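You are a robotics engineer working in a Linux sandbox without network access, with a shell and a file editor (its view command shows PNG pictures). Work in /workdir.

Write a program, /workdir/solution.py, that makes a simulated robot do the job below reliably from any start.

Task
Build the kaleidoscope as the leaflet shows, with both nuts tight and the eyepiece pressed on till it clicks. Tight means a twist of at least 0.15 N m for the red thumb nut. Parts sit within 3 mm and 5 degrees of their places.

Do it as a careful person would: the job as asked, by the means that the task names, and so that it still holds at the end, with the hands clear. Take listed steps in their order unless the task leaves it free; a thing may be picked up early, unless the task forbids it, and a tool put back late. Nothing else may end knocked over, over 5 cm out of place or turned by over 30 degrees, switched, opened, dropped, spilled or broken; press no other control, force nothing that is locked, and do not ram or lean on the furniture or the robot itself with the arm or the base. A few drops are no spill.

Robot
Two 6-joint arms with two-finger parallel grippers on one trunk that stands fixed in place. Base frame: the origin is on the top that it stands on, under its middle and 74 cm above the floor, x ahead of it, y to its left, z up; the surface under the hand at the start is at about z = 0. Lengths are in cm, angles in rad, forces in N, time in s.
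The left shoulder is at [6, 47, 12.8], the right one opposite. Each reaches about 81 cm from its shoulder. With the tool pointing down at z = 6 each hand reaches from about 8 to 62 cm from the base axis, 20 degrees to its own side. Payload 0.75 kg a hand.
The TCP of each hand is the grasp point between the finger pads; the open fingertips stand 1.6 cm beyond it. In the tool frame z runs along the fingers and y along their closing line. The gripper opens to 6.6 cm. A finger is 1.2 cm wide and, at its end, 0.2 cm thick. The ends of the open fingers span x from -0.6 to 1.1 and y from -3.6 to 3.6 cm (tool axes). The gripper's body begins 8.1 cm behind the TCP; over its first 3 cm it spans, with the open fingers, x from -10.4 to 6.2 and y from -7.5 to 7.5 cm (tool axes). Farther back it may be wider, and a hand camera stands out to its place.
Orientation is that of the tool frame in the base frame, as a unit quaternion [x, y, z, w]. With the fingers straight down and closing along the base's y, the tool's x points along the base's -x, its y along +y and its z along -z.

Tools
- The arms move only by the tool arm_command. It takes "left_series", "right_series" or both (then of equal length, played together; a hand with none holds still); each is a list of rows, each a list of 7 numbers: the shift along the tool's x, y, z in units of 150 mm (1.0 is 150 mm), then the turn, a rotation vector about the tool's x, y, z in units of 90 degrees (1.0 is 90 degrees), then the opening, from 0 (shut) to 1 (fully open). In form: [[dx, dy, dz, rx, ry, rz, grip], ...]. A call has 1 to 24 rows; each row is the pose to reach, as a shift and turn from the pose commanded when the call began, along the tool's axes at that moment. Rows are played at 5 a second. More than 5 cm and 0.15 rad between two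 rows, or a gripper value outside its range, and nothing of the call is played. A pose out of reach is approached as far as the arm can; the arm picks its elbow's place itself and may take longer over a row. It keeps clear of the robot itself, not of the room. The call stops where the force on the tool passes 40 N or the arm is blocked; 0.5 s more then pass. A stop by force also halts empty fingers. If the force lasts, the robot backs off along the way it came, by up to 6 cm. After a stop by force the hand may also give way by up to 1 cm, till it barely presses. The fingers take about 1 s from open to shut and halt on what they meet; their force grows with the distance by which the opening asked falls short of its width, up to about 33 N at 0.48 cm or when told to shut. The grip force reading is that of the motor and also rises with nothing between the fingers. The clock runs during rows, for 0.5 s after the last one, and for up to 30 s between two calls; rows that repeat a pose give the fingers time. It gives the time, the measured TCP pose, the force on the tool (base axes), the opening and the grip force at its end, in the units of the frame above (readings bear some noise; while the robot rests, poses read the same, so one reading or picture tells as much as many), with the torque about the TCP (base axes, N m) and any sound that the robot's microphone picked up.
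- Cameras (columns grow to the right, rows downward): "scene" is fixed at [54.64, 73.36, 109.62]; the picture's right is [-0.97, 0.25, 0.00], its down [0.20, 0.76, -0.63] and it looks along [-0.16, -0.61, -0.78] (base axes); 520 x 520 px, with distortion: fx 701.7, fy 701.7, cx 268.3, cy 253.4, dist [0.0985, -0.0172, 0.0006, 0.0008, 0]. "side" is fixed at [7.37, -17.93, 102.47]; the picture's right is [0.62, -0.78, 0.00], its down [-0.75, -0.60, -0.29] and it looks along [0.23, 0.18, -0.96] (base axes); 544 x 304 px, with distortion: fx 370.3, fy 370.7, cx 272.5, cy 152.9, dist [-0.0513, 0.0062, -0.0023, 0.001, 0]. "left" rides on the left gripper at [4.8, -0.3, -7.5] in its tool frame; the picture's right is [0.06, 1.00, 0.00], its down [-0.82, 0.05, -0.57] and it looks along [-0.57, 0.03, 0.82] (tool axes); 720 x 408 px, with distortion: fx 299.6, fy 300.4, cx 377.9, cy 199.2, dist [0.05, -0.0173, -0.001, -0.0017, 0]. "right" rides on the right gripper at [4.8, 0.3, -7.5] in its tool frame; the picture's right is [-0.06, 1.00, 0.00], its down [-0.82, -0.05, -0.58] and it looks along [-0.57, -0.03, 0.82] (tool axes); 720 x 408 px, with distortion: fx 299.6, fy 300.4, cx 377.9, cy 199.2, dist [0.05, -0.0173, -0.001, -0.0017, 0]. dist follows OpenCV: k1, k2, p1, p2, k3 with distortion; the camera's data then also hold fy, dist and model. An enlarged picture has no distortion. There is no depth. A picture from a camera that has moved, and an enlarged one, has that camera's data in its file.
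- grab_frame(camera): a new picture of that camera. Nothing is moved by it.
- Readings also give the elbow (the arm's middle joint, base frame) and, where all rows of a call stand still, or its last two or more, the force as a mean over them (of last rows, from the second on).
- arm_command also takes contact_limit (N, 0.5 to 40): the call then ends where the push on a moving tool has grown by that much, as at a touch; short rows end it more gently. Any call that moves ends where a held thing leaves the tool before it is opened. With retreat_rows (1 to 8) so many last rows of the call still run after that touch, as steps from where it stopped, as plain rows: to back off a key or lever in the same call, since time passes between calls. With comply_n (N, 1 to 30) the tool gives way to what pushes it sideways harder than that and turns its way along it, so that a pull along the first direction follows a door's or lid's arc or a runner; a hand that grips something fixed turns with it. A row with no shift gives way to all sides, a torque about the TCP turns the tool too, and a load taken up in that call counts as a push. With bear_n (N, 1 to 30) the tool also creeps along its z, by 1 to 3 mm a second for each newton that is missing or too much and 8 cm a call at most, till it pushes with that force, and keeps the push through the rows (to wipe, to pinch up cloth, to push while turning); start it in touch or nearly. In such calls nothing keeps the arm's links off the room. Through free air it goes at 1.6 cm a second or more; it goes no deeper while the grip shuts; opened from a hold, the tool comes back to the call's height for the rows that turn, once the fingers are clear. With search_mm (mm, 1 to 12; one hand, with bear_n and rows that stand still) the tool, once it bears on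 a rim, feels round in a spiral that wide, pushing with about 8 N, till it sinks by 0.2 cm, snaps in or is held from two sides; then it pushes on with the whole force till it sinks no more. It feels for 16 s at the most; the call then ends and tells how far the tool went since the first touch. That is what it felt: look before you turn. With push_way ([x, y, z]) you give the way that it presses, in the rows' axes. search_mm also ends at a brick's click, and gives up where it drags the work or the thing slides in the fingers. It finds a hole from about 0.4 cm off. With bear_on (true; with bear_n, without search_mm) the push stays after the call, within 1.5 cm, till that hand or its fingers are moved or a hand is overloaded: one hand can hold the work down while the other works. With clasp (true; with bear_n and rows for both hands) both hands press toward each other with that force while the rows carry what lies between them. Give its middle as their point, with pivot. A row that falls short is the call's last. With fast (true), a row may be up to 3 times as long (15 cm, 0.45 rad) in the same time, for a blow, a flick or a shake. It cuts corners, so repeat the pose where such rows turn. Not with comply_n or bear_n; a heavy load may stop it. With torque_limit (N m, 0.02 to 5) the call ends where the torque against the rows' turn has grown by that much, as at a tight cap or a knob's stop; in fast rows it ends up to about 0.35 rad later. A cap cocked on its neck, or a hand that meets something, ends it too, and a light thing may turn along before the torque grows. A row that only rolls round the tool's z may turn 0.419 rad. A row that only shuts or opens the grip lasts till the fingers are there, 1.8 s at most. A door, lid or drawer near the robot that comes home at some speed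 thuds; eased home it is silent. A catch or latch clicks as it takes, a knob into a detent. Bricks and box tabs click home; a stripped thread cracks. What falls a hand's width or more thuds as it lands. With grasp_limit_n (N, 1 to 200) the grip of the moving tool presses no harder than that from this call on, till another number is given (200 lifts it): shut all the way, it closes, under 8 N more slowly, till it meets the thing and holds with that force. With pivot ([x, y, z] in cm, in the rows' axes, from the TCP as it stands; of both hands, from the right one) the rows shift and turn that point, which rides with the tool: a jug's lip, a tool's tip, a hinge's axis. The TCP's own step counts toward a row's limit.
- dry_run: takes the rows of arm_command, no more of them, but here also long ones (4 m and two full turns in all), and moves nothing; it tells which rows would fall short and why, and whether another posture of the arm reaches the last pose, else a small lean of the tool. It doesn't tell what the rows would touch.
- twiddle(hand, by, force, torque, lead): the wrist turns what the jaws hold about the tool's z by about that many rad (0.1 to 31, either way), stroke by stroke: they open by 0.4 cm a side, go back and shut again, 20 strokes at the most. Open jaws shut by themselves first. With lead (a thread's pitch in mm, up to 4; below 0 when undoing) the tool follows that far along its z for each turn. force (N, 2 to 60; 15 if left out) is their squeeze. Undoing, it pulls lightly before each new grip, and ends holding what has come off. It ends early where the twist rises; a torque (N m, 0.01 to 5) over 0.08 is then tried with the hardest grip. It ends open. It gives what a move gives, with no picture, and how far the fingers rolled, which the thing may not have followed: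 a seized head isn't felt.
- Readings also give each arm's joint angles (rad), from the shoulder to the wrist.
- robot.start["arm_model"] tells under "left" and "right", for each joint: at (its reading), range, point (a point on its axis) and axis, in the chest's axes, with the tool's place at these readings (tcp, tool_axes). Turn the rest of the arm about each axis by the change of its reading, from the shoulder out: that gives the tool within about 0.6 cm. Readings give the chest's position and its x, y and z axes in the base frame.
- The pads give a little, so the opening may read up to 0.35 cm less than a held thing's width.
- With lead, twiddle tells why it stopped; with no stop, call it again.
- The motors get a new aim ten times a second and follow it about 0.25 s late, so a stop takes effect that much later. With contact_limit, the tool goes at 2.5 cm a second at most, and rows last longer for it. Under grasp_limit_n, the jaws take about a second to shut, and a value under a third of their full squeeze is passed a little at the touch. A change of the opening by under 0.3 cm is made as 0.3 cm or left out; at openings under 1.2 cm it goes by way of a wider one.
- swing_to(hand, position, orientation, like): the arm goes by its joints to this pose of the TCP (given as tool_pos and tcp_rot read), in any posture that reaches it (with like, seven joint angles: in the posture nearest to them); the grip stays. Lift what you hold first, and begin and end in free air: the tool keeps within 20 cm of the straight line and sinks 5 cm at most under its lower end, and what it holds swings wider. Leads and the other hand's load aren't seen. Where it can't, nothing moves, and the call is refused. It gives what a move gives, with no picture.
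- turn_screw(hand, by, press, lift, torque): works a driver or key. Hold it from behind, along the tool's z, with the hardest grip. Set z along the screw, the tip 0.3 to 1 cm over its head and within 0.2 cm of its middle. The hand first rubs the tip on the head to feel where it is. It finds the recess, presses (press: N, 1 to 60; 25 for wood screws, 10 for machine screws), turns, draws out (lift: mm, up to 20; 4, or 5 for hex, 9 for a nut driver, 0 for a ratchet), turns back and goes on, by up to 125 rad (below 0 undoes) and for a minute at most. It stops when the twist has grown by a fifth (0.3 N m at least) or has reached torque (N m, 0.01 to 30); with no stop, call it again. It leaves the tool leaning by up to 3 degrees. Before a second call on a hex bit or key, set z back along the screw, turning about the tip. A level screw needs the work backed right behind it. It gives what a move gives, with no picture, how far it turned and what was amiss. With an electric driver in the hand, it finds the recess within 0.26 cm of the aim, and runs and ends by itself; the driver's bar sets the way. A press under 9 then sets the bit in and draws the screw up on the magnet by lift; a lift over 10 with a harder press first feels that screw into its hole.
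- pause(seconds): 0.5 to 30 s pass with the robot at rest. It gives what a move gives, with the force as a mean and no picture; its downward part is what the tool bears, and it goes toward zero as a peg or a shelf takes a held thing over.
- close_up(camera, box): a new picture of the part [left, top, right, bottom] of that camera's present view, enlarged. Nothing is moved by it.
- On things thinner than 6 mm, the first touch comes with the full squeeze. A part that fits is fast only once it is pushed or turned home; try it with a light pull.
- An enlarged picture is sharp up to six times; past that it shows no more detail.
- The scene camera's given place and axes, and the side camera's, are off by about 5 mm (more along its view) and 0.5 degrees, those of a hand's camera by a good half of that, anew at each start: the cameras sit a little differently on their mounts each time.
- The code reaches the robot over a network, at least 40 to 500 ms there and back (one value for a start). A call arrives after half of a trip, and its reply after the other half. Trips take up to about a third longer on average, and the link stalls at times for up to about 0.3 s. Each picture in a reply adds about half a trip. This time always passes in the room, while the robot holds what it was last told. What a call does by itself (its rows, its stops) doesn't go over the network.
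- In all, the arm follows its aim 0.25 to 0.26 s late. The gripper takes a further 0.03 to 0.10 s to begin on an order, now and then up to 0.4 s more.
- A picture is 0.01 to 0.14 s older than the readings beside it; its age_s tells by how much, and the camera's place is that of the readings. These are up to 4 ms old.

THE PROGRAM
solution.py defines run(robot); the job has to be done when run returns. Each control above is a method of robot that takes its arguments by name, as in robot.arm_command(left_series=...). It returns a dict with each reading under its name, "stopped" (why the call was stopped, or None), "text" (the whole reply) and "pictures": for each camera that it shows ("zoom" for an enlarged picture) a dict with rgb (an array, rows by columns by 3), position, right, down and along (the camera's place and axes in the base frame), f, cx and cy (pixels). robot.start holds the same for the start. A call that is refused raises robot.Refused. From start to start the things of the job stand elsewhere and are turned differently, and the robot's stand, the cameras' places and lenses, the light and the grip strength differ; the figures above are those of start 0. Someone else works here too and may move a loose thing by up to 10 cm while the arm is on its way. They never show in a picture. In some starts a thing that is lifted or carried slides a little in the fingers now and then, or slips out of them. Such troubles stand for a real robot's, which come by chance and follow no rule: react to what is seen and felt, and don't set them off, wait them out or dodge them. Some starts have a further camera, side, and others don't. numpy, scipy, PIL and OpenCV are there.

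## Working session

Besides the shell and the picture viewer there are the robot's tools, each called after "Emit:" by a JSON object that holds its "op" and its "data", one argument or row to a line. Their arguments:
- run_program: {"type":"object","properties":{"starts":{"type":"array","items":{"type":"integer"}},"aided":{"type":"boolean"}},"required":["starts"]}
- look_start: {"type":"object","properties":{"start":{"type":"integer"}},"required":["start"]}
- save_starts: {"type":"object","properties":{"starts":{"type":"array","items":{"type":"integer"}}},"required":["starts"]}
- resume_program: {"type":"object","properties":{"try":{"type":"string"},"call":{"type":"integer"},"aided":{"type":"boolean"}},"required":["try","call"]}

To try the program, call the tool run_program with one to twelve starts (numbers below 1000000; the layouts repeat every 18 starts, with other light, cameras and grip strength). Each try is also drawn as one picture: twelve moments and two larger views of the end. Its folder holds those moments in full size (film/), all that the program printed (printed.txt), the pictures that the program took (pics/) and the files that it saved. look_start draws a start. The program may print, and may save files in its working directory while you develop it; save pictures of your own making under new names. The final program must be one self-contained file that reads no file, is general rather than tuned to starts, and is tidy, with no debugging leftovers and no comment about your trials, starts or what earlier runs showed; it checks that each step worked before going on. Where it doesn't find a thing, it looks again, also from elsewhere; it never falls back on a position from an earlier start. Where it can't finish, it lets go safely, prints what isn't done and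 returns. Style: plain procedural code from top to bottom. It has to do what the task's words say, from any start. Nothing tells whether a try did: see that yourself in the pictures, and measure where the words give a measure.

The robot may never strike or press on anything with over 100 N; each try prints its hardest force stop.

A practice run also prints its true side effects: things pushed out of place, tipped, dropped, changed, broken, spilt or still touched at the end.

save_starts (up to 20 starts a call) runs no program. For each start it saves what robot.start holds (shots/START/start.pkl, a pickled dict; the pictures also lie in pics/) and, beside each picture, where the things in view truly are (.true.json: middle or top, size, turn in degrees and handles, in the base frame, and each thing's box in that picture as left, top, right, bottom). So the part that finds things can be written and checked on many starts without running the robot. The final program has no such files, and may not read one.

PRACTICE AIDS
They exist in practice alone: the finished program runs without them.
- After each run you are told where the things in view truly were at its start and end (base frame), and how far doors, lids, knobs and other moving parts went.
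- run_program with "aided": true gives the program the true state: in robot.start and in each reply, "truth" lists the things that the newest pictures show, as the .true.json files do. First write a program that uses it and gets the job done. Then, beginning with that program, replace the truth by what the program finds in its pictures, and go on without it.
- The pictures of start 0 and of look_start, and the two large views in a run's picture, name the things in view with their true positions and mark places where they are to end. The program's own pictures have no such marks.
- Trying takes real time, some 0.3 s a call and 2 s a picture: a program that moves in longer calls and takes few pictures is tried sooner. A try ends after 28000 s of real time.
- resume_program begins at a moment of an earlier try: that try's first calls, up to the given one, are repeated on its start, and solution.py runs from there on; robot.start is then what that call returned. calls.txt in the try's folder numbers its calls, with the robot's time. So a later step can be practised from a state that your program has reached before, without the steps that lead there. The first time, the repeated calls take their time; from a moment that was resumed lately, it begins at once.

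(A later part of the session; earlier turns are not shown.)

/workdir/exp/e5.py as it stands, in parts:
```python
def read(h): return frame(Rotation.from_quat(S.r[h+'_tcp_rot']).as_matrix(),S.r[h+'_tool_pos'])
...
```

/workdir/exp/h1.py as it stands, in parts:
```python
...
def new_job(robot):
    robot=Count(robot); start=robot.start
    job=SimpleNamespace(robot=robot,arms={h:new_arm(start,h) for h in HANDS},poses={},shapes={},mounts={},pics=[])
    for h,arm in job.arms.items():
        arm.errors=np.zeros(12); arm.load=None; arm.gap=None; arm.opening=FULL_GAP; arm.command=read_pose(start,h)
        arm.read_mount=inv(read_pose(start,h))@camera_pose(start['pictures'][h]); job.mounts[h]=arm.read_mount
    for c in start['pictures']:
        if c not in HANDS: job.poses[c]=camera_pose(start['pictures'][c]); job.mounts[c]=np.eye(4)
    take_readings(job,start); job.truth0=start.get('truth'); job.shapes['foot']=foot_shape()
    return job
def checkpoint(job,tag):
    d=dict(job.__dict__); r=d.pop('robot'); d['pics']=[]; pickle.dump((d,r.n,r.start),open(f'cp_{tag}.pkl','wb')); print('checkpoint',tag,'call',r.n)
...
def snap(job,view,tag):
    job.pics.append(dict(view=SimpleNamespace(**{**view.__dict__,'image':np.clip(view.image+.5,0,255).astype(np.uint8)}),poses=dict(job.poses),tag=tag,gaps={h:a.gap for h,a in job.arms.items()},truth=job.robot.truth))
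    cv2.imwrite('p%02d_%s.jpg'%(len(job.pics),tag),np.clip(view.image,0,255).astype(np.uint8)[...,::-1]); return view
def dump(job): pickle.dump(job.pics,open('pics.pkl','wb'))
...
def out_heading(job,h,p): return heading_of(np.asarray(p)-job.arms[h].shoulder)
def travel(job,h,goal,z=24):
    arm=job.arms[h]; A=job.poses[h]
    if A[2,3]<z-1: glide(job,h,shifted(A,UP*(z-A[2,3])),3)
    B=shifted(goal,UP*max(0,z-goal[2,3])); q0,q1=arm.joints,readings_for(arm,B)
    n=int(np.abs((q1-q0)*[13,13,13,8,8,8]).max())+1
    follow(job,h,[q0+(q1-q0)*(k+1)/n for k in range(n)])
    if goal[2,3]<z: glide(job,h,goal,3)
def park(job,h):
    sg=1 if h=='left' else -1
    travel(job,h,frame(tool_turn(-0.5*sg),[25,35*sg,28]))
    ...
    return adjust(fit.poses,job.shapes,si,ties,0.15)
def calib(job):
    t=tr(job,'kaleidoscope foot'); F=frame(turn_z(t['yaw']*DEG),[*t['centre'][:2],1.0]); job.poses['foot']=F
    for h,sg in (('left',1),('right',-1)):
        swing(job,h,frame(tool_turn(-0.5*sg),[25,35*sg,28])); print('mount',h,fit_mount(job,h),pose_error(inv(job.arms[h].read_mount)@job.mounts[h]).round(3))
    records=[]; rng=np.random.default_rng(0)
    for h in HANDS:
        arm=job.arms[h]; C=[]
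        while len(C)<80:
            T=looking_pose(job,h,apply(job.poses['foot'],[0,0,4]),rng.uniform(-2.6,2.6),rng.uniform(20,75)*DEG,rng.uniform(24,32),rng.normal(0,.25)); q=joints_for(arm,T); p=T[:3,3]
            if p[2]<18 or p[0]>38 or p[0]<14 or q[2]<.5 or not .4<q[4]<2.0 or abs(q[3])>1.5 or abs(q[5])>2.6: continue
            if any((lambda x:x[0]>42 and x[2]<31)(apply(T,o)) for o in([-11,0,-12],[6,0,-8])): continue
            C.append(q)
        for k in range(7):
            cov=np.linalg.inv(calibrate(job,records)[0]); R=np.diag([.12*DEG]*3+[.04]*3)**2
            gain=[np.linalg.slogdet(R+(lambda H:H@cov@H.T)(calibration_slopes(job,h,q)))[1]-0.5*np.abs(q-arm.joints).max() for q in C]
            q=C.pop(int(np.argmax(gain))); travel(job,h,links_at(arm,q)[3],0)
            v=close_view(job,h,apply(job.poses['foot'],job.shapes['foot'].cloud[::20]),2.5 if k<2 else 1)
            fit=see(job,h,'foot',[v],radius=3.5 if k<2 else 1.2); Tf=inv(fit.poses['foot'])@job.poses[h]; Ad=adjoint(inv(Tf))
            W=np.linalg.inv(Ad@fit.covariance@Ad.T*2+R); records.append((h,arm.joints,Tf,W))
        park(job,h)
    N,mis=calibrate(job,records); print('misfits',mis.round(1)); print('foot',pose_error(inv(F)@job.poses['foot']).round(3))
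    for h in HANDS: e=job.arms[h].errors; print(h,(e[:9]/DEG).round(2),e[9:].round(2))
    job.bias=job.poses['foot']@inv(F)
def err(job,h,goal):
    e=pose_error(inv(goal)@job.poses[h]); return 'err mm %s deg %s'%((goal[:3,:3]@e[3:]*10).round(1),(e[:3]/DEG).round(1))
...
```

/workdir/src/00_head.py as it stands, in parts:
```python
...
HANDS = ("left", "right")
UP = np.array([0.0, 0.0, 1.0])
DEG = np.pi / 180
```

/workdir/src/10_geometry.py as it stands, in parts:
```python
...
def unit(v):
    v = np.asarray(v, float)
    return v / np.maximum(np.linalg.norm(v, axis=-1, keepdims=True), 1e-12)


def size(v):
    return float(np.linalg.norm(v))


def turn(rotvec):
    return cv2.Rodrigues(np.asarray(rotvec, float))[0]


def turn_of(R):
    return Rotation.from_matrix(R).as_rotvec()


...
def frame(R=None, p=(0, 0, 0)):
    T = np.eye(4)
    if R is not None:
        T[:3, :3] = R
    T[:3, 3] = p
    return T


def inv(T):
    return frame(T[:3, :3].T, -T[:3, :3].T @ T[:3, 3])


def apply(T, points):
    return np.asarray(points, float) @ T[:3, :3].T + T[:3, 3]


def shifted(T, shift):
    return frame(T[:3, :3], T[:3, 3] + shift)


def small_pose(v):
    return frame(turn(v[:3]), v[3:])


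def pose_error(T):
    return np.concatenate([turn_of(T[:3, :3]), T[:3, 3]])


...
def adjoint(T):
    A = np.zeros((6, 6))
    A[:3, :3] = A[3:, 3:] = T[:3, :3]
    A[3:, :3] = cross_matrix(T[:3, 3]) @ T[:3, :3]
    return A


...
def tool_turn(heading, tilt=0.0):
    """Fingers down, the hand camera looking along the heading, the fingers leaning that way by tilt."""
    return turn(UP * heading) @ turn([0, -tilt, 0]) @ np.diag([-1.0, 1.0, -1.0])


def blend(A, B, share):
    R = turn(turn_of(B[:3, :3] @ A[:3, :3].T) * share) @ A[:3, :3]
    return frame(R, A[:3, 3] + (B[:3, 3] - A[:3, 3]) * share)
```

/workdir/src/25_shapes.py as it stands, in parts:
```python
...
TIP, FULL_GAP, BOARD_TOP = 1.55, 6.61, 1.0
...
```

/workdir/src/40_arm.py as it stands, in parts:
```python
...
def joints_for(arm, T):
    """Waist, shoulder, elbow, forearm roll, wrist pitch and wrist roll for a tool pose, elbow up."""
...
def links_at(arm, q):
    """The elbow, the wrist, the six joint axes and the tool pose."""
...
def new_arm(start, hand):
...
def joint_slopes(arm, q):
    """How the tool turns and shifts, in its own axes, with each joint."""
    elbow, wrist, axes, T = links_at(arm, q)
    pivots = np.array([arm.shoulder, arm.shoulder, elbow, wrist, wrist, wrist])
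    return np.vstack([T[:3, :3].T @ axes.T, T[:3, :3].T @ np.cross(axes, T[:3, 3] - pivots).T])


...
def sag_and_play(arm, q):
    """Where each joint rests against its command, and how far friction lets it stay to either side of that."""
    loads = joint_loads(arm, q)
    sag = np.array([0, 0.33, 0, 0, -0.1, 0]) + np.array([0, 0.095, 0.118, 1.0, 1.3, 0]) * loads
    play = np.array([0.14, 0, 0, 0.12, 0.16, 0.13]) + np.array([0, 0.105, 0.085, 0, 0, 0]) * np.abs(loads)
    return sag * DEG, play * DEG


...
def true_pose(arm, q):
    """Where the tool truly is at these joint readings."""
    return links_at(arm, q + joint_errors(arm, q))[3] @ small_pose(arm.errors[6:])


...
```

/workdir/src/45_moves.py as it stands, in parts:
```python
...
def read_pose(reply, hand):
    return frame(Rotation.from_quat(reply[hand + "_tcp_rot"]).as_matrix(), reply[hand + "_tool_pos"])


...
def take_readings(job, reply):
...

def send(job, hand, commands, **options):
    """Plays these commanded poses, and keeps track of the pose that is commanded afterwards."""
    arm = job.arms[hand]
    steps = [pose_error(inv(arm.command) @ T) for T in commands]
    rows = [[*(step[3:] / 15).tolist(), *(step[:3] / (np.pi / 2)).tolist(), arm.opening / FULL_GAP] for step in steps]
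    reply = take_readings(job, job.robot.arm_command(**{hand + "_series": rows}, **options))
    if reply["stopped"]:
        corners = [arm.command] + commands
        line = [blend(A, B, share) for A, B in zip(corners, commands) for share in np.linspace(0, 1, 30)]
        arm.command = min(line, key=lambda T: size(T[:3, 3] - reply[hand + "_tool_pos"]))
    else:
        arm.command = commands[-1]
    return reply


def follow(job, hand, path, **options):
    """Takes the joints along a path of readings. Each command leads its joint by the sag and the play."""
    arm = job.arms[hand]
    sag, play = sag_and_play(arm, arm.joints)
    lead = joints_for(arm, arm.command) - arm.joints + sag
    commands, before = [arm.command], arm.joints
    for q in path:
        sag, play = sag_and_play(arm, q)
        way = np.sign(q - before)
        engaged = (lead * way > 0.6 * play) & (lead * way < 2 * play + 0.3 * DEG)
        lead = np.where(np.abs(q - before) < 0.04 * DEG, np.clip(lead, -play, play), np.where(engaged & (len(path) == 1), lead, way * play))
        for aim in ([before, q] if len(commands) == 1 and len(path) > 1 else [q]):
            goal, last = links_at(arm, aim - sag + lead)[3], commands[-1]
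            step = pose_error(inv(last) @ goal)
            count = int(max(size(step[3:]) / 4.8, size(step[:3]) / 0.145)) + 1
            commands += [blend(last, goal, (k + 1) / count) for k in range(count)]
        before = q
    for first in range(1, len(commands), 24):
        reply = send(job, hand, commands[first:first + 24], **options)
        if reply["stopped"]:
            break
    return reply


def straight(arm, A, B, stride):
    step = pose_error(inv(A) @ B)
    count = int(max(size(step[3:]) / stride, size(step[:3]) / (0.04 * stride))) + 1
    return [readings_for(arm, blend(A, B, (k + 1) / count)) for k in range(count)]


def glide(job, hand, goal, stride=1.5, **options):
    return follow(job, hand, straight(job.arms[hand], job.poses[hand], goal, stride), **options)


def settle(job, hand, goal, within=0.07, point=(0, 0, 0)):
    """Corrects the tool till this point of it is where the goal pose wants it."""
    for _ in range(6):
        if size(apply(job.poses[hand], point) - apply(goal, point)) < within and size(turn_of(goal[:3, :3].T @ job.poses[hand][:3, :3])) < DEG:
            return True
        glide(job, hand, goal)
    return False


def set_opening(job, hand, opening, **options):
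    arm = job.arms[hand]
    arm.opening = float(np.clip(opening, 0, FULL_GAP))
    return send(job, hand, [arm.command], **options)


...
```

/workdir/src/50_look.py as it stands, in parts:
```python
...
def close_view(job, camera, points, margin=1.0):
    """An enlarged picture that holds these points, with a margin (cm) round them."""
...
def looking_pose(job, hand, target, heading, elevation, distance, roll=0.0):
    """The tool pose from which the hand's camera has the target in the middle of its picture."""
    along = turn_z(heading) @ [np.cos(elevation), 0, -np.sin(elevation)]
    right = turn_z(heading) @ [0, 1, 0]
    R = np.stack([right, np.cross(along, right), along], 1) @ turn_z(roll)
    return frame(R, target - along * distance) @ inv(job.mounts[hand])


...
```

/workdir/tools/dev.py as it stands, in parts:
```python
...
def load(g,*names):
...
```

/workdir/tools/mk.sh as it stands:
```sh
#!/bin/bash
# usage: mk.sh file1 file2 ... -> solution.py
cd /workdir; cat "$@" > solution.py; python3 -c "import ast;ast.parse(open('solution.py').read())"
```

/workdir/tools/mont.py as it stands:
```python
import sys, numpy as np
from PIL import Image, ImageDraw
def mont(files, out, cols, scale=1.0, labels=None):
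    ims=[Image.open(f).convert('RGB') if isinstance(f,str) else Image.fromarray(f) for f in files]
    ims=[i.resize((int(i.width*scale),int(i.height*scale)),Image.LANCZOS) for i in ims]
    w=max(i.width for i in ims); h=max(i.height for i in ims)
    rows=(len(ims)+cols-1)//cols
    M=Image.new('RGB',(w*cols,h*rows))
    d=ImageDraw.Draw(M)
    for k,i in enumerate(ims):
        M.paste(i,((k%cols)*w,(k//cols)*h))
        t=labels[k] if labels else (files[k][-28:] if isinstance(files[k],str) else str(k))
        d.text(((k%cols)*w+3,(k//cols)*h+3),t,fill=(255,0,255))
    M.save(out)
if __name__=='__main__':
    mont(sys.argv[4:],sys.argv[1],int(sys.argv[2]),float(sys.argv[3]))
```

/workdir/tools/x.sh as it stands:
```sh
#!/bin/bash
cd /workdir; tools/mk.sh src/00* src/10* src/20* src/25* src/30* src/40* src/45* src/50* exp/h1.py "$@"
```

Emit:
{"op": "resume_program", "data": {
  "try": "009_start11",
  "call": 39,
  "aided": true
}}

```text
start 11: the program ran to its end; ended at 123 s after 42 calls; force stops 0; side effects: none; picture: runs/010_start11/film.png
truly, at the start (base frame, cm): kaleidoscope foot middle [29.9, 0.5, 6.8], turned -88.0 degrees; round mirror middle [17.1, 11.9, 2.0], turned 17.0 degrees; black spacer middle [27.9, 29.1, 1.9], turned 65.0 degrees; blue glass wheel middle [29.2, 18.1, 2.0], turned 85.0 degrees; orange glass wheel middle [21.2, -25.2, 2.0], turned -61.0 degrees; wooden arm middle [41.3, -12.2, 1.7], turned -88.0 degrees; brass tube middle [45.8, -28.7, 6.4], turned -15.0 degrees; mirror prism middle [41.2, 8.8, 6.9], turned -88.0 degrees; red thumb nut middle [17.2, 1.3, 1.9], turned -165.0 degrees; red thumb nut middle [16.8, 17.5, 1.9], turned 168.0 degrees; black eyepiece middle [43.0, 30.1, 2.2], turned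 -22.0 degrees; kaleidoscope board middle [41.4, 0.8, 1.6], turned -88.0 degrees; kaleidoscope leaflet middle [56.1, 1.2, 14.3], turned -88.0 degrees; blue glass block middle [30.8, 37.7, 1.1], turned -100.0 degrees; white glass block middle [39.8, 38.3, 1.1], turned -105.0 degrees; blue glass block middle [22.5, 37.8, 1.1], turned 75.0 degrees
truly, at the end (base frame, cm): kaleidoscope foot middle [29.9, 0.5, 6.8], turned -88.0 degrees; round mirror middle [17.1, 11.9, 2.0], turned 17.0 degrees; black spacer middle [27.9, 29.1, 1.9], turned 65.0 degrees; blue glass wheel middle [29.2, 18.1, 2.0], turned 85.0 degrees; orange glass wheel middle [21.2, -25.2, 2.0], turned -61.0 degrees; wooden arm middle [41.3, -12.2, 1.7], turned -88.0 degrees; brass tube middle [45.8, -28.7, 6.4], turned -15.0 degrees; mirror prism middle [41.2, 8.8, 6.9], turned -88.0 degrees; red thumb nut middle [17.2, 1.3, 1.9], turned -165.0 degrees; red thumb nut middle [16.8, 17.5, 1.9], turned 168.0 degrees; black eyepiece middle [43.0, 30.1, 2.2], turned -22.0 degrees; white glass block middle [39.8, 38.3, 1.1], turned -105.0 degrees; blue glass block middle [30.8, 37.7, 1.1], turned -100.0 degrees; kaleidoscope board middle [41.4, 0.8, 1.6], turned -88.0 degrees; kaleidoscope leaflet middle [56.1, 1.2, 14.3], turned -88.0 degrees; blue glass block middle [38.9, 48.2, 1.1], turned -80.0 degrees
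 -0.10 -0.24 -0.34]
err mm [ 0.80 -0.70 -1.20] deg [ 0.10 -0.10 -0.10] dq [-0.03 -0.08 -0.10 -0.01  0.35  0.08] lead [-0.27  0.63  0.21 -0.11  0.11 -0.26]
err mm [ 0.10  0.30 -0.50] deg [-0.10  0.00 -0.10] dq [-0.01 -0.02 -0.06 -0.02 -0.00  0.08] lead [-0.15 -0.77 -0.37 -0.12  0.12  0.21]
err mm [ 0.30  0.40  0.00] deg [-0.10  0.00  0.00] dq [-0.04 -0.03  0.04 -0.02 -0.09 -0.07] lead [-0.18 -0.77 -0.32 -0.14  0.02  0.14]
play [ 0.14  0.75  0.30  0.12  0.16  0.13] 20.41448140144348
err mm [ 0.00 -1.00  2.10] deg [-0.00 -0.20 -0.20] dq [ 0.08  0.13  0.29 -0.02 -0.26  0.29] lead [-0.05  0.65  0.56 -0.13 -0.42  0.16]
err mm [-0.20 -0.00 -1.00] deg [-0.10 -0.30 -0.10] dq [ 0.11  0.07 -0.30 -0.13  0.48  0.26] lead [ 0.25  0.71  0.26 -0.25  0.07  0.42]
err mm [-0.00  1.40 -1.60] deg [ 0.10  0.30  0.10] dq [-0.17 -0.08 -0.25  0.18  0.09 -0.38] lead [ 0.08  0.64 -0.52 -0.07  0.25  0.03]
err mm [ 0.60  0.60 -0.00] deg [ 0.10  0.20 -0.00] dq [-0.17 -0.05  0.06  0.11 -0.16 -0.17] lead [-0.31 -0.57 -0.47  0.23  0.08 -0.30]
err mm [ 0.30 -1.40  0.70] deg [ 0.20 -0.30 -0.10] dq [-0.03  0.01  0.13  0.17  0.17  0.01] lead [-0.34 -0.56  0.40  0.40  0.01 -0.29]
err mm [ 0.90 -0.10  0.70] deg [-0.20 -0.20  0.00] dq [-0.01  0.09  0.03 -0.21  0.07  0.05] lead [-0.15 -0.43  0.44  0.19  0.23 -0.08]
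err mm [ 0.70  0.70  0.50] deg [-0.20  0.00 -0.00] dq [-0.06  0.08  0.01 -0.15 -0.15  0.06] lead [-0.20  0.59  0.28 -0.27  0.08  0.19]
play [ 0.14  0.52  0.27  0.12  0.16  0.13] 30.904556035995483
err mm [ 1.80 -0.60  2.30] deg [-0.20 -0.50 -0.20] dq [ 0.03  0.11  0.18 -0.49  0.25  0.69] lead [ 0.07  0.61  0.47 -0.61  0.09  0.82]
err mm [ 0.50 -0.40 -1.20] deg [-0.10 -0.30  0.20] dq [ 0.04 -0.10 -0.27 -0.22  0.71  0.06] lead [ 0.12  0.51  0.21 -0.34  0.81  0.19]
err mm [-0.90 -0.90 -1.30] deg [ 0.30  0.10  0.10] dq [ 0.02 -0.14 -0.07  0.65  0.11 -0.58] lead [ 0.14 -0.65 -0.37  0.30  0.27 -0.39]
err mm [ 0.20  0.20 -0.40] deg [ 0.00  0.00 -0.10] dq [-0.05 -0.05 -0.02  0.06  0.07  0.03] lead [ 0.08 -0.70 -0.39  0.37  0.34 -0.36]
err mm [ 0.00  0.40 -0.30] deg [ 0.00  0.00  0.50] dq [-0.09  0.00 -0.06  0.18  0.05 -0.74] lead [-0.23 -0.69 -0.36  0.55  0.39 -0.87]
err mm [-0.30 -0.50 -0.10] deg [ 0.10  0.10  0.50] dq [ 0.05 -0.07  0.11  0.17 -0.16 -0.60] lead [-0.18 -0.58 -0.24  0.29  0.23 -0.73]
err mm [ 1.30 -0.90  1.20] deg [ 0.10 -0.50  0.30] dq [-0.04  0.02  0.06  0.10  0.41 -0.39] lead [ 0.10 -0.55  0.35  0.39  0.25 -0.52]
play [ 0.14  0.51  0.29  0.12  0.16  0.13] 43.198633432388306
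```

```bash
cd /workdir; head -17 runs/010_start11/printed.txt
```

```text
err mm [ 1.00 -1.60  2.00] deg [-0.00 -0.50  0.20] dq [ 0.12  0.18  0.24  0.01  0.05 -0.08] lead [ 0.07  0.57  0.51 -0.11 -0.11  0.05]
err mm [ 0.20  0.30 -0.90] deg [-0.10  0.00 -0.00] dq [-0.01 -0.11 -0.08 -0.08  0.15  0.07] lead [ 0.13  0.46  0.43 -0.19  0.31 -0.06]
err mm [-1.40  1.20 -0.90] deg [ 0.10  0.50 -0.00] dq [-0.07 -0.06 -0.13  0.12 -0.27 -0.11] lead [ 0.06 -0.44 -0.40 -0.07  0.04  0.02]
err mm [-0.10  0.20 -0.00] deg [-0.20 -0.00 -0.10] dq [ 0.13  0.04 -0.05 -0.24  0.03  0.32] lead [-0.01 -0.40 -0.45 -0.12 -0.13  0.19]
err mm [ 1.00 -0.70  0.20] deg [-0.20 -0.20 -0.00] dq [ 0.09 -0.09  0.13 -0.16  0.12  0.20] lead [ 0.23 -0.47 -0.32 -0.28 -0.01  0.39]
err mm [ 1.00 -0.70  0.60] deg [-0.00 -0.20  0.10] dq [ 0.01 -0.02  0.15 -0.03  0.09 -0.05] lead [ 0.24 -0.49  0.42 -0.32  0.25  0.34]
err mm [ 0.70  0.20  0.40] deg [ 0.10 -0.10 -0.10] dq [-0.23  0.01  0.09  0.19 -0.04 -0.26] lead [-0.09 -0.37  0.50  0.07  0.21 -0.39]
play [ 0.14  0.39  0.27  0.12  0.16  0.13] 9.853277206420898
err mm [ 0.10 -1.00 -0.10] deg [-0.10  0.00  0.00] dq [ 0.07 -0.29  0.44 -0.02 -0.24  0.03] lead [-0.04 -1.04  0.75 -0.13 -0.40 -0.10]
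err mm [-0.20 -0.00 -1.10] deg [-0.10  0.00  0.00] dq [ 0.04 -0.03 -0.16 -0.02  0.11  0.02] lead [ 0.18 -1.07  0.59 -0.14 -0.29 -0.07]
err mm [-0.00  1.40  0.80] deg [-0.20  0.10  0.00] dq [-0.09  0.09  0.01  0.02 -0.33 -0.13] lead [ 0.05 -0.65 -0.30 -0.10 -0.17 -0.20]
err mm [ 1.10 -0.10  1.20] deg [ 0.10 -0.10  0.00] dq [-0.10 -0.03  0.29 -0.01 -0.07 -0.14] lead [-0.24  0.71 -0.01 -0.10 -0.24 -0.34]
err mm [ 0.80 -0.70 -1.20] deg [ 0.10 -0.10 -0.10] dq [-0.03 -0.08 -0.10 -0.01  0.35  0.08] lead [-0.27  0.63  0.21 -0.11  0.11 -0.26]
err mm [ 0.10  0.30 -0.50] deg [-0.10  0.00 -0.10] dq [-0.01 -0.02 -0.06 -0.02 -0.00  0.08] lead [-0.15 -0.77 -0.37 -0.12  0.12  0.21]
err mm [ 0.30  0.40  0.00] deg [-0.10  0.00  0.00] dq [-0.04 -0.03  0.04 -0.02 -0.09 -0.07] lead [-0.18 -0.77 -0.32 -0.14  0.02  0.14]
play [ 0.14  0.75  0.30  0.12  0.16  0.13] 20.41448140144348
err mm [ 0.00 -1.00  2.10] deg [-0.00 -0.20 -0.20] dq [ 0.08  0.13  0.29 -0.02 -0.26  0.29] lead [-0.05  0.65  0.56 -0.13 -0.42  0.16]
```

```bash
cd /workdir; python3 - <<'E'
s=open('src/45_moves.py').read()
a=s.index('def send('); b=s.index('def straight(')
s=s[:a]+'''def send(job, hand, commands, **options):
    """Plays these commanded poses, and keeps track of the pose that is commanded afterwards."""
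    arm = job.arms[hand]
    steps = [pose_error(inv(arm.command) @ T) for T in commands]
    rows = [[*(step[3:] / 15).tolist(), *(step[:3] / (np.pi / 2)).tolist(), arm.opening / FULL_GAP] for step in steps]
    reply = take_readings(job, job.robot.arm_command(**{hand + "_series": rows}, **options))
    reading = read_pose(reply, hand)
    if "is now the measured one" in (reply["stopped"] or ""):
        arm.command = reading
    elif reply["stopped"]:
        line = [blend(A, B, share) for A, B in zip([arm.command] + commands, commands) for share in np.linspace(0, 1, 30)]
        arm.command = min(line, key=lambda T: size(T[:3, 3] - reading[:3, 3]))
    else:
        arm.command = commands[-1]
    return reply


def follow(job, hand, path, **options):
    """Takes the joints along a path of readings. Each command leads its joint by the sag and the play."""
    arm = job.arms[hand]
    commands, before = [arm.command], arm.joints
    for q in path:
        sag, play = sag_and_play(arm, q)
        lead = play * np.clip((q - before) / (0.12 * DEG), -1, 1) - sag - arm.drift
        for aim in ([before, q] if len(commands) == 1 and len(path) > 1 else [q]):
            goal, last = links_at(arm, aim + lead)[3], commands[-1]
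            step = pose_error(inv(last) @ goal)
            count = int(max(size(step[3:]) / 4.8, size(step[:3]) / 0.145)) + 1
            commands += [blend(last, goal, (k + 1) / count) for k in range(count)]
        before = q
    commands.append(commands[-1])
    for first in range(1, len(commands), 24):
        reply = send(job, hand, commands[first:first + 24], **options)
        if reply["stopped"]:
            break
    return reply


'''+s[b:]
a=s.index('def settle('); b=s.index('def set_opening(')
s=s[:a]+'''def settle(job, hand, goal, within=0.08, point=(0, 0, 0)):
    """Corrects the tool, in free air, till this point of it is where the goal pose wants it."""
    arm = job.arms[hand]
    for _ in range(5):
        miss = apply(job.poses[hand], point) - apply(goal, point)
        if size(miss * [1, 1, 0.5]) < within and size(turn_of(goal[:3, :3].T @ job.poses[hand][:3, :3])) < DEG:
            break
        before = arm.joints
        glide(job, hand, goal)
        sag, play = sag_and_play(arm, arm.joints)
        rest = joints_for(arm, arm.command) + sag + arm.drift
        arm.drift = np.clip(arm.drift + 0.35 * (arm.joints - np.clip(before, rest - play, rest + play)), -1.5 * DEG, 1.5 * DEG)
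    return size(apply(job.poses[hand], point) - apply(goal, point)) < 0.3


'''+s[b:]
s=s.replace("    arm.command = command\n","    arm.command, arm.drift = command, np.zeros(6)\n")
open('src/45_moves.py','w').write(s)
s=open('exp/h1.py').read()
s=s.replace("arm.errors=np.zeros(12);","arm.errors=np.zeros(12); arm.drift=np.zeros(6);").replace("def calib(job):","def calib(job,count=7):").replace("for k in range(7):","for k in range(count):")
s=s.replace("    job.bias=","    job.records=records; job.F=F\n    job.bias=")
open('exp/h1.py','w').write(s)
E
cat > exp/e8.py <<'E'
def safe_view(job,h,T):
    arm=job.arms[h]; q=joints_for(arm,T); p=T[:3,3]
    if p[2]<15 or p[0]<10 or q[2]<.4 or not .4<q[4]<2.0 or abs(q[3])>1.5 or abs(q[5])>2.6: return False
    if any((lambda x:(x[0]>44 and x[2]<31 and abs(x[1])<27) or x[2]<14.5 or x[0]>58)(apply(T,o)) for o in([-11,0,-12],[6,0,-8],[0,0,1.5],[0,7.5,-9],[0,-7.5,-9])): return False
    return True
def run(robot):
    job=new_job(robot); t0=time.time(); rng=np.random.default_rng(3)
    calib(job,12); print('time',time.time()-t0); checkpoint(job,'cal')
    B=job.bias; items=[t for t in job.truth0 if not any(k in t['name'] for k in('block','board','leaflet','foot'))]
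    items+= [dict(name='ring',centre=[41.9,-23.7,2.1],size=[5.3,5.3,2.2])]
    for h in HANDS:
        arm=job.arms[h]
        for t in sorted(items,key=lambda t:t['centre'][0]):
            if (t['centre'][1]>0)!=(h=='left'): continue
            c=apply(B,t['centre']); r=max(t['size'])/2; C=[]
            for _ in range(600):
                a=(rng.uniform(-2.6,2.6),rng.uniform(22,80)*DEG,rng.uniform(20,32))
                T=looking_pose(job,h,c,*a)@small_pose([0,0.2,0,0,0,0])
                if safe_view(job,h,T): C.append((a,T))
            D=[]
            for k in range(4):
                f=lambda x:min([size(unit(x[1][:3,3]-c)-d) for d in D]+[1])-0.03*x[0][2]-0.1*np.abs(joints_for(arm,x[1])-arm.joints).max()-(0.5*x[0][1] if k==0 else 0)
                a,T=max(C,key=f); D.append(unit(T[:3,3]-c)); travel(job,h,T,0)
                snap(job,close_view(job,h,[c],r*.75+.5),t['name'].replace(' ','_')); job.pics[-1].update(h=h,c=c,t=t)
        G=frame(tool_turn(out_heading(job,h,[25,0,0])),[25,15 if h=='left' else -15,16])
        for k in range(5):
            G=shifted(G,rng.normal(0,2,3)*[1,1,.2]); travel(job,h,shifted(G,UP*3),0); glide(job,h,G); e=err(job,h,G); n=job.robot.n; settle(job,h,G); print(e,'->',job.robot.n-n,err(job,h,G),(arm.drift/DEG).round(2))
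        park(job,h)
    dump(job)
E
tools/x.sh exp/e8.py
```

```text
(no output)
```

Emit:
{"op": "run_program", "data": {
  "starts": [11],
  "aided": true
}}

```text
start 11: the program ran to its end; ended at 342 s after 191 calls; force stops 0; side effects: none; picture: runs/011_start11/film.png
truly, at the start (base frame, cm): kaleidoscope foot middle [29.9, 0.5, 6.8], turned -88.0 degrees; round mirror middle [17.1, 11.9, 2.0], turned 17.0 degrees; black spacer middle [27.9, 29.1, 1.9], turned 65.0 degrees; blue glass wheel middle [29.2, 18.1, 2.0], turned 85.0 degrees; orange glass wheel middle [21.2, -25.2, 2.0], turned -61.0 degrees; wooden arm middle [41.3, -12.2, 1.7], turned -88.0 degrees; brass tube middle [45.8, -28.7, 6.4], turned -15.0 degrees; mirror prism middle [41.2, 8.8, 6.9], turned -88.0 degrees; red thumb nut middle [17.2, 1.3, 1.9], turned -165.0 degrees; red thumb nut middle [16.8, 17.5, 1.9], turned 168.0 degrees; black eyepiece middle [43.0, 30.1, 2.2], turned -22.0 degrees; kaleidoscope board middle [41.4, 0.8, 1.6], turned -88.0 degrees; kaleidoscope leaflet middle [56.1, 1.2, 14.3], turned -88.0 degrees; blue glass block middle [30.8, 37.7, 1.1], turned -100.0 degrees; white glass block middle [39.8, 38.3, 1.1], turned -105.0 degrees; blue glass block middle [22.5, 37.8, 1.1], turned 75.0 degrees
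truly, at the end (base frame, cm): kaleidoscope foot middle [29.9, 0.5, 6.8], turned -88.0 degrees; round mirror middle [17.1, 11.9, 2.0], turned 17.0 degrees; black spacer middle [27.9, 29.1, 1.9], turned 65.0 degrees; blue glass wheel middle [29.2, 18.1, 2.0], turned 85.0 degrees; orange glass wheel middle [21.2, -25.2, 2.0], turned -61.0 degrees; wooden arm middle [41.3, -12.2, 1.7], turned -88.0 degrees; brass tube middle [45.8, -28.7, 6.4], turned -15.0 degrees; mirror prism middle [41.2, 8.8, 6.9], turned -88.0 degrees; red thumb nut middle [17.2, 1.3, 1.9], turned -165.0 degrees; red thumb nut middle [16.8, 17.5, 1.9], turned 168.0 degrees; black eyepiece middle [43.0, 30.1, 2.2], turned -22.0 degrees; blue glass block middle [22.5, 37.8, 1.1], turned 75.0 degrees; blue glass block middle [30.8, 37.7, 1.1], turned -100.0 degrees; green glass block middle [22.2, 49.3, 1.1], turned -15.0 degrees; blue glass block middle [30.6, 48.5, 1.1], turned -30.0 degrees; white glass block middle [39.8, 38.3, 1.1], turned -105.0 degrees
mount left 0.8963281674179118 [-0.     0.004 -0.004  0.137  0.207  0.72 ]
mount right 0.8825645611645274 [ 0.003 -0.006  0.005 -0.228  0.04   0.308]
misfits [2.  1.2 1.3 1.8 1.9 1.  2.2 1.7 1.1 1.7 0.6 1.  0.9 2.4 0.9 1.3 2.  1.4
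 1.5 1.  1.1 1.3 3.1 1.2]
foot [-0.001  0.    -0.009  0.279  0.207  0.271]
left [ 1.79 -0.24 -0.12 -4.33 -0.21  0.57 -0.1   0.06  0.01] [-0.02  0.04 -0.01]
right [ 0.13  0.18 -0.8  -1.26  0.09 -3.05 -0.15  0.12 -0.03] [ 0.07 -0.03 -0.06]
time 96.93685007095337
checkpoint cal call 58
err mm [-0.3  0.6  1. ] deg [ 0.  -0.2  0. ] -> 5 err mm [0.3 0.6 0. ] deg [-0.2  0.1  0. ] [ 0.04 -0.08  0.31  0.11 -0.    0.09]
err mm [ 0.1 -1.8  1.6] deg [ 0.  -0.4  0.1] -> 3 err mm [-0.7 -0.   0.2] deg [0.1 0.2 0.1] [ 0.05 -0.07  0.12  0.1   0.08  0.04]
err mm [ 0.4 -0.5  0.7] deg [ 0.1 -0.2 -0.1] -> 0 err mm [ 0.4 -0.5  0.7] deg [ 0.1 -0.2 -0.1] [ 0.05 -0.07  0.12  0.1   0.08  0.04]
err mm [-0.6 -0.8  0.8] deg [ 0.1 -0.2  0.2] -> 3 err mm [-0.5 -0.  -0.3] deg [-0.  0. -0.] [ 0.04 -0.11  0.22  0.02  0.02  0.05]
err mm [ 0.8 -0.5  1.4] deg [ 0.  -0.1 -0.2] -> 1 err mm [ 0.4 -0.5  0.1] deg [-0.  -0.1 -0.2] [ 0.04 -0.1   0.2   0.03 -0.02 -0.01]
err mm [-0.   0.1 -0.2] deg [-0.1  0.3 -0.1] -> 0 err mm [-0.   0.1 -0.2] deg [-0.1  0.3 -0.1] [0. 0. 0. 0. 0. 0.]
err mm [0.1 0.5 0.1] deg [ 0.1 -0.1 -0.2] -> 0 err mm [0.1 0.5 0.1] deg [ 0.1 -0.1 -0.2] [0. 0. 0. 0. 0. 0.]
err mm [-0.9  0.2 -0.1] deg [ 0.1  0.  -0. ] -> 2 err mm [-0.5  0.1 -0.1] deg [-0.3  0.  -0.2] [ 0.04  0.    0.02  0.05 -0.07 -0.04]
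err mm [ 0.  -0.3  0.7] deg [0.2 0.1 0. ] -> 0 err mm [ 0.  -0.3  0.7] deg [0.2 0.1 0. ] [ 0.04  0.    0.02  0.05 -0.07 -0.04]
err mm [ 0.3 -0.2  1.5] deg [0.2 0.1 0.1] -> 1 err mm [-0.1 -0.1  1.3] deg [-0.1  0.1  0.1] [ 0.01  0.01 -0.08  0.11  0.06 -0.03]
```

```bash
cd /workdir; cat runs/011_start11/printed.txt | head -8
```

```text
mount left 0.8963281674179118 [-0.     0.004 -0.004  0.137  0.207  0.72 ]
mount right 0.8825645611645274 [ 0.003 -0.006  0.005 -0.228  0.04   0.308]
misfits [2.  1.2 1.3 1.8 1.9 1.  2.2 1.7 1.1 1.7 0.6 1.  0.9 2.4 0.9 1.3 2.  1.4
 1.5 1.  1.1 1.3 3.1 1.2]
foot [-0.001  0.    -0.009  0.279  0.207  0.271]
left [ 1.79 -0.24 -0.12 -4.33 -0.21  0.57 -0.1   0.06  0.01] [-0.02  0.04 -0.01]
right [ 0.13  0.18 -0.8  -1.26  0.09 -3.05 -0.15  0.12 -0.03] [ 0.07 -0.03 -0.06]
time 96.93685007095337
```

```bash
cd /workdir; cat > /tmp/c1.py <<'E'
from dev import *
load(globals(),'00','10','20','25','30','40','45','50')
res,D=pickle.load(open('/tmp/res.pkl','rb'))
sets=[]
for run,F in (('006_start13',frame(turn(UP*-90*DEG),[31,1,1])),('006_start11',frame(turn(UP*-88*DEG),[29.9,.5,1]))):
  mv,start=pickle.load(open(f'runs/{run}/mv.pkl','rb'))
  for h in HANDS:
    arm=new_arm(start,h); R=[r for r in res if r['run']==run and r['h']==h and r['tag']=='cal']
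    sets.append((run+h,arm,[(joints_for(arm,r['read']),r['true'],np.linalg.inv(r['cov']*2+np.diag(([.08*DEG]*3+[.03]*3))**2)) for r in R]))
d,n,start=pickle.load(open('runs/011_start11/cp_cal.pkl','rb'))
for h in HANDS: sets.append(('011'+h,d['arms'][h],[(q,d['F']@Tf,W) for hh,q,Tf,W in d['records'] if hh==h]))
np.set_printoptions(precision=2,suppress=True,linewidth=200)
for name,arm,R in sets:
  for mode in ('base0','shift','shift+tilt','len','shift+len'):
    arm.errors=np.zeros(12); base=np.zeros(6); L0=new_arm(start,arm.hand).lengths; arm.lengths=L0.copy(); dl=np.zeros(2)
    sg=np.array([3*DEG]*6+[.3*DEG]*3+[.1]*3+[.5*DEG if 'tilt' in mode else 1e-6]*2+[1e-6]+[.4 if 'shift' in mode else 1e-6]*3+[.3 if 'len' in mode else 1e-6]*2)
    for it in range(5):
        H=np.diag(sg**-2.); b=-H@np.concatenate([arm.errors,base,dl]); E=[]; chi=0
        Bf=frame(None,arm.shoulder)@small_pose(base)@frame(None,-arm.shoulder)
        for q,T,W in R:
            P=Bf@true_pose(arm,q); e=pose_error(inv(P)@T); el,wr,ax,_=links_at(arm,q)
            A=np.hstack([joint_slopes(arm,q),np.eye(6),adjoint(inv(P)@frame(None,arm.shoulder)),np.vstack([np.zeros((3,2)),P[:3,:3].T@np.array([unit(el-arm.shoulder),unit(wr-el)]).T])])
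            H=H+A.T@W@A; b=b+A.T@W@e; E.append(e); chi+=e@W@e
        x=np.linalg.solve(H,b); arm.errors+=x[:12]; base+=x[12:18]; dl+=x[18:]; arm.lengths=L0+[*dl,0]
    E=np.array(E); E[:,:3]/=DEG; E[:,3:]*=10
    print('%-18s %-10s chi %.1f'%(name,mode,chi/len(R)),E.std(0),'tilt',base[:2]/DEG,'shift',base[3:],'len',dl,'corr',arm.errors[9:])
E
./py /tmp/c1.py
```

```text
006_start13left    base0      chi 17.9 [0.16 0.14 0.12 0.59 0.68 0.91] tilt [-0.  0.] shift [ 0. -0.  0.] len [0. 0.] corr [-0.16  0.05  0.11]
006_start13left    shift      chi 9.0 [0.12 0.15 0.12 0.46 0.36 0.55] tilt [-0.  0.] shift [ 0.44 -0.24 -0.23] len [ 0. -0.] corr [-0.06 -0.01  0.07]
006_start13left    shift+tilt chi 7.8 [0.12 0.13 0.12 0.41 0.32 0.41] tilt [0.14 0.4 ] shift [ 0.34 -0.32 -0.26] len [ 0. -0.] corr [-0.04 -0.01  0.05]
006_start13left    len        chi 10.2 [0.15 0.14 0.13 0.41 0.45 0.56] tilt [-0.  0.] shift [ 0. -0. -0.] len [0.18 0.24] corr [-0.15  0.04  0.31]
006_start13left    shift+len  chi 8.5 [0.12 0.15 0.12 0.43 0.32 0.54] tilt [-0.  0.] shift [ 0.37 -0.15 -0.32] len [0.14 0.05] corr [-0.09 -0.01  0.14]
006_start13right   base0      chi 11.6 [0.11 0.12 0.14 0.53 0.4  0.48] tilt [0. 0.] shift [-0. -0. -0.] len [0. 0.] corr [-0.03  0.05  0.1 ]
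006_start13right   shift      chi 10.6 [0.11 0.11 0.12 0.49 0.43 0.47] tilt [0. 0.] shift [-0.09  0.07 -0.23] len [0. 0.] corr [-0.03  0.02  0.01]
006_start13right   shift+tilt chi 10.0 [0.1  0.11 0.12 0.46 0.43 0.49] tilt [ 0.44 -0.11] shift [-0.17  0.09 -0.24] len [0. 0.] corr [-0.04  0.01  0.02]
006_start13right   len        chi 11.6 [0.11 0.12 0.14 0.53 0.4  0.48] tilt [0. 0.] shift [-0. -0. -0.] len [0. 0.] corr [-0.03  0.05  0.1 ]
006_start13right   shift+len  chi 9.3 [0.11 0.11 0.11 0.46 0.4  0.41] tilt [0. 0.] shift [-0.23 -0.2  -0.32] len [0.22 0.19] corr [-0.09  0.03  0.17]
006_start11left    base0      chi 13.1 [0.16 0.15 0.15 0.6  0.49 0.55] tilt [ 0. -0.] shift [-0.  0. -0.] len [-0. -0.] corr [ 0.01 -0.08  0.15]
006_start11left    shift      chi 8.8 [0.15 0.14 0.11 0.47 0.37 0.43] tilt [ 0. -0.] shift [-0.22  0.08 -0.33] len [ 0. -0.] corr [-0.04 -0.04  0.01]
006_start11left    shift+tilt chi 7.5 [0.14 0.14 0.1  0.45 0.37 0.38] tilt [-0.38 -0.46] shift [-0.12  0.14 -0.35] len [ 0. -0.] corr [-0.05 -0.04  0.01]
006_start11left    len        chi 11.1 [0.16 0.15 0.14 0.61 0.37 0.45] tilt [ 0. -0.] shift [-0.  0. -0.] len [-0.08 -0.13] corr [ 0.   -0.08  0.05]
006_start11left    shift+len  chi 7.8 [0.15 0.14 0.1  0.38 0.37 0.4 ] tilt [ 0. -0.] shift [-0.32  0.25 -0.45] len [0.21 0.11] corr [-0.09 -0.03  0.13]
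006_start11right   base0      chi 15.9 [0.16 0.18 0.15 0.5  0.48 0.43] tilt [0. 0.] shift [ 0.  0. -0.] len [0. 0.] corr [-0.06 -0.04  0.11]
006_start11right   shift      chi 12.5 [0.12 0.18 0.13 0.41 0.48 0.37] tilt [0. 0.] shift [ 0.36 -0.   -0.29] len [0. 0.] corr [-0.04  0.02  0.03]
006_start11right   shift+tilt chi 12.1 [0.12 0.18 0.13 0.39 0.47 0.36] tilt [0.16 0.07] shift [ 0.29  0.01 -0.28] len [0. 0.] corr [-0.05  0.01  0.03]
006_start11right   len        chi 14.9 [0.16 0.18 0.15 0.49 0.47 0.3 ] tilt [0. 0.] shift [ 0. -0. -0.] len [-0.02  0.1 ] corr [-0.06 -0.04  0.13]
006_start11right   shift+len  chi 12.3 [0.12 0.18 0.13 0.41 0.47 0.36] tilt [0. 0.] shift [ 0.3  -0.13 -0.3 ] len [0.08 0.09] corr [-0.07  0.02  0.1 ]
011left            base0      chi 19.3 [0.22 0.1  0.18 0.85 1.31 1.03] tilt [ 0. -0.] shift [-0.  0. -0.] len [-0. -0.] corr [-0.01 -0.09  0.06]
011left            shift      chi 1.8 [0.07 0.1  0.05 0.26 0.25 0.32] tilt [ 0. -0.] shift [-0.43  0.2  -0.38] len [ 0. -0.] corr [-0.03 -0.02 -0.06]
011left            shift+tilt chi 1.1 [0.06 0.09 0.05 0.27 0.2  0.23] tilt [ 0.04 -0.21] shift [-0.33  0.25 -0.38] len [ 0. -0.] corr [-0.03 -0.04 -0.05]
011left            len        chi 4.1 [0.12 0.11 0.12 0.43 0.36 0.29] tilt [ 0. -0.] shift [-0.  0. -0.] len [-0.27 -0.29] corr [ 0.05 -0.09 -0.22]
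011left            shift+len  chi 1.7 [0.07 0.1  0.05 0.26 0.24 0.29] tilt [ 0. -0.] shift [-0.43  0.21 -0.44] len [ 0.05 -0.01] corr [-0.03 -0.02 -0.04]
011right           base0      chi 3.8 [0.1  0.13 0.09 0.4  0.44 0.43] tilt [-0.  0.] shift [ 0.  0. -0.] len [-0.  0.] corr [ 0.04 -0.05  0.01]
011right           shift      chi 2.2 [0.08 0.12 0.06 0.29 0.25 0.33] tilt [-0. -0.] shift [ 0.33 -0.09 -0.21] len [0. 0.] corr [ 0.05  0.01 -0.05]
011right           shift+tilt chi 1.8 [0.07 0.1  0.06 0.28 0.25 0.33] tilt [-0.33  0.1 ] shift [ 0.34 -0.09 -0.22] len [0. 0.] corr [ 0.06  0.01 -0.06]
011right           len        chi 3.6 [0.1  0.14 0.09 0.41 0.43 0.41] tilt [-0.  0.] shift [ 0. -0. -0.] len [-0.03  0.05] corr [ 0.04 -0.05  0.01]
011right           shift+len  chi 2.2 [0.08 0.12 0.06 0.29 0.25 0.33] tilt [-0. -0.] shift [ 0.28 -0.18 -0.23] len [0.06 0.07] corr [0.02 0.   0.02]
```

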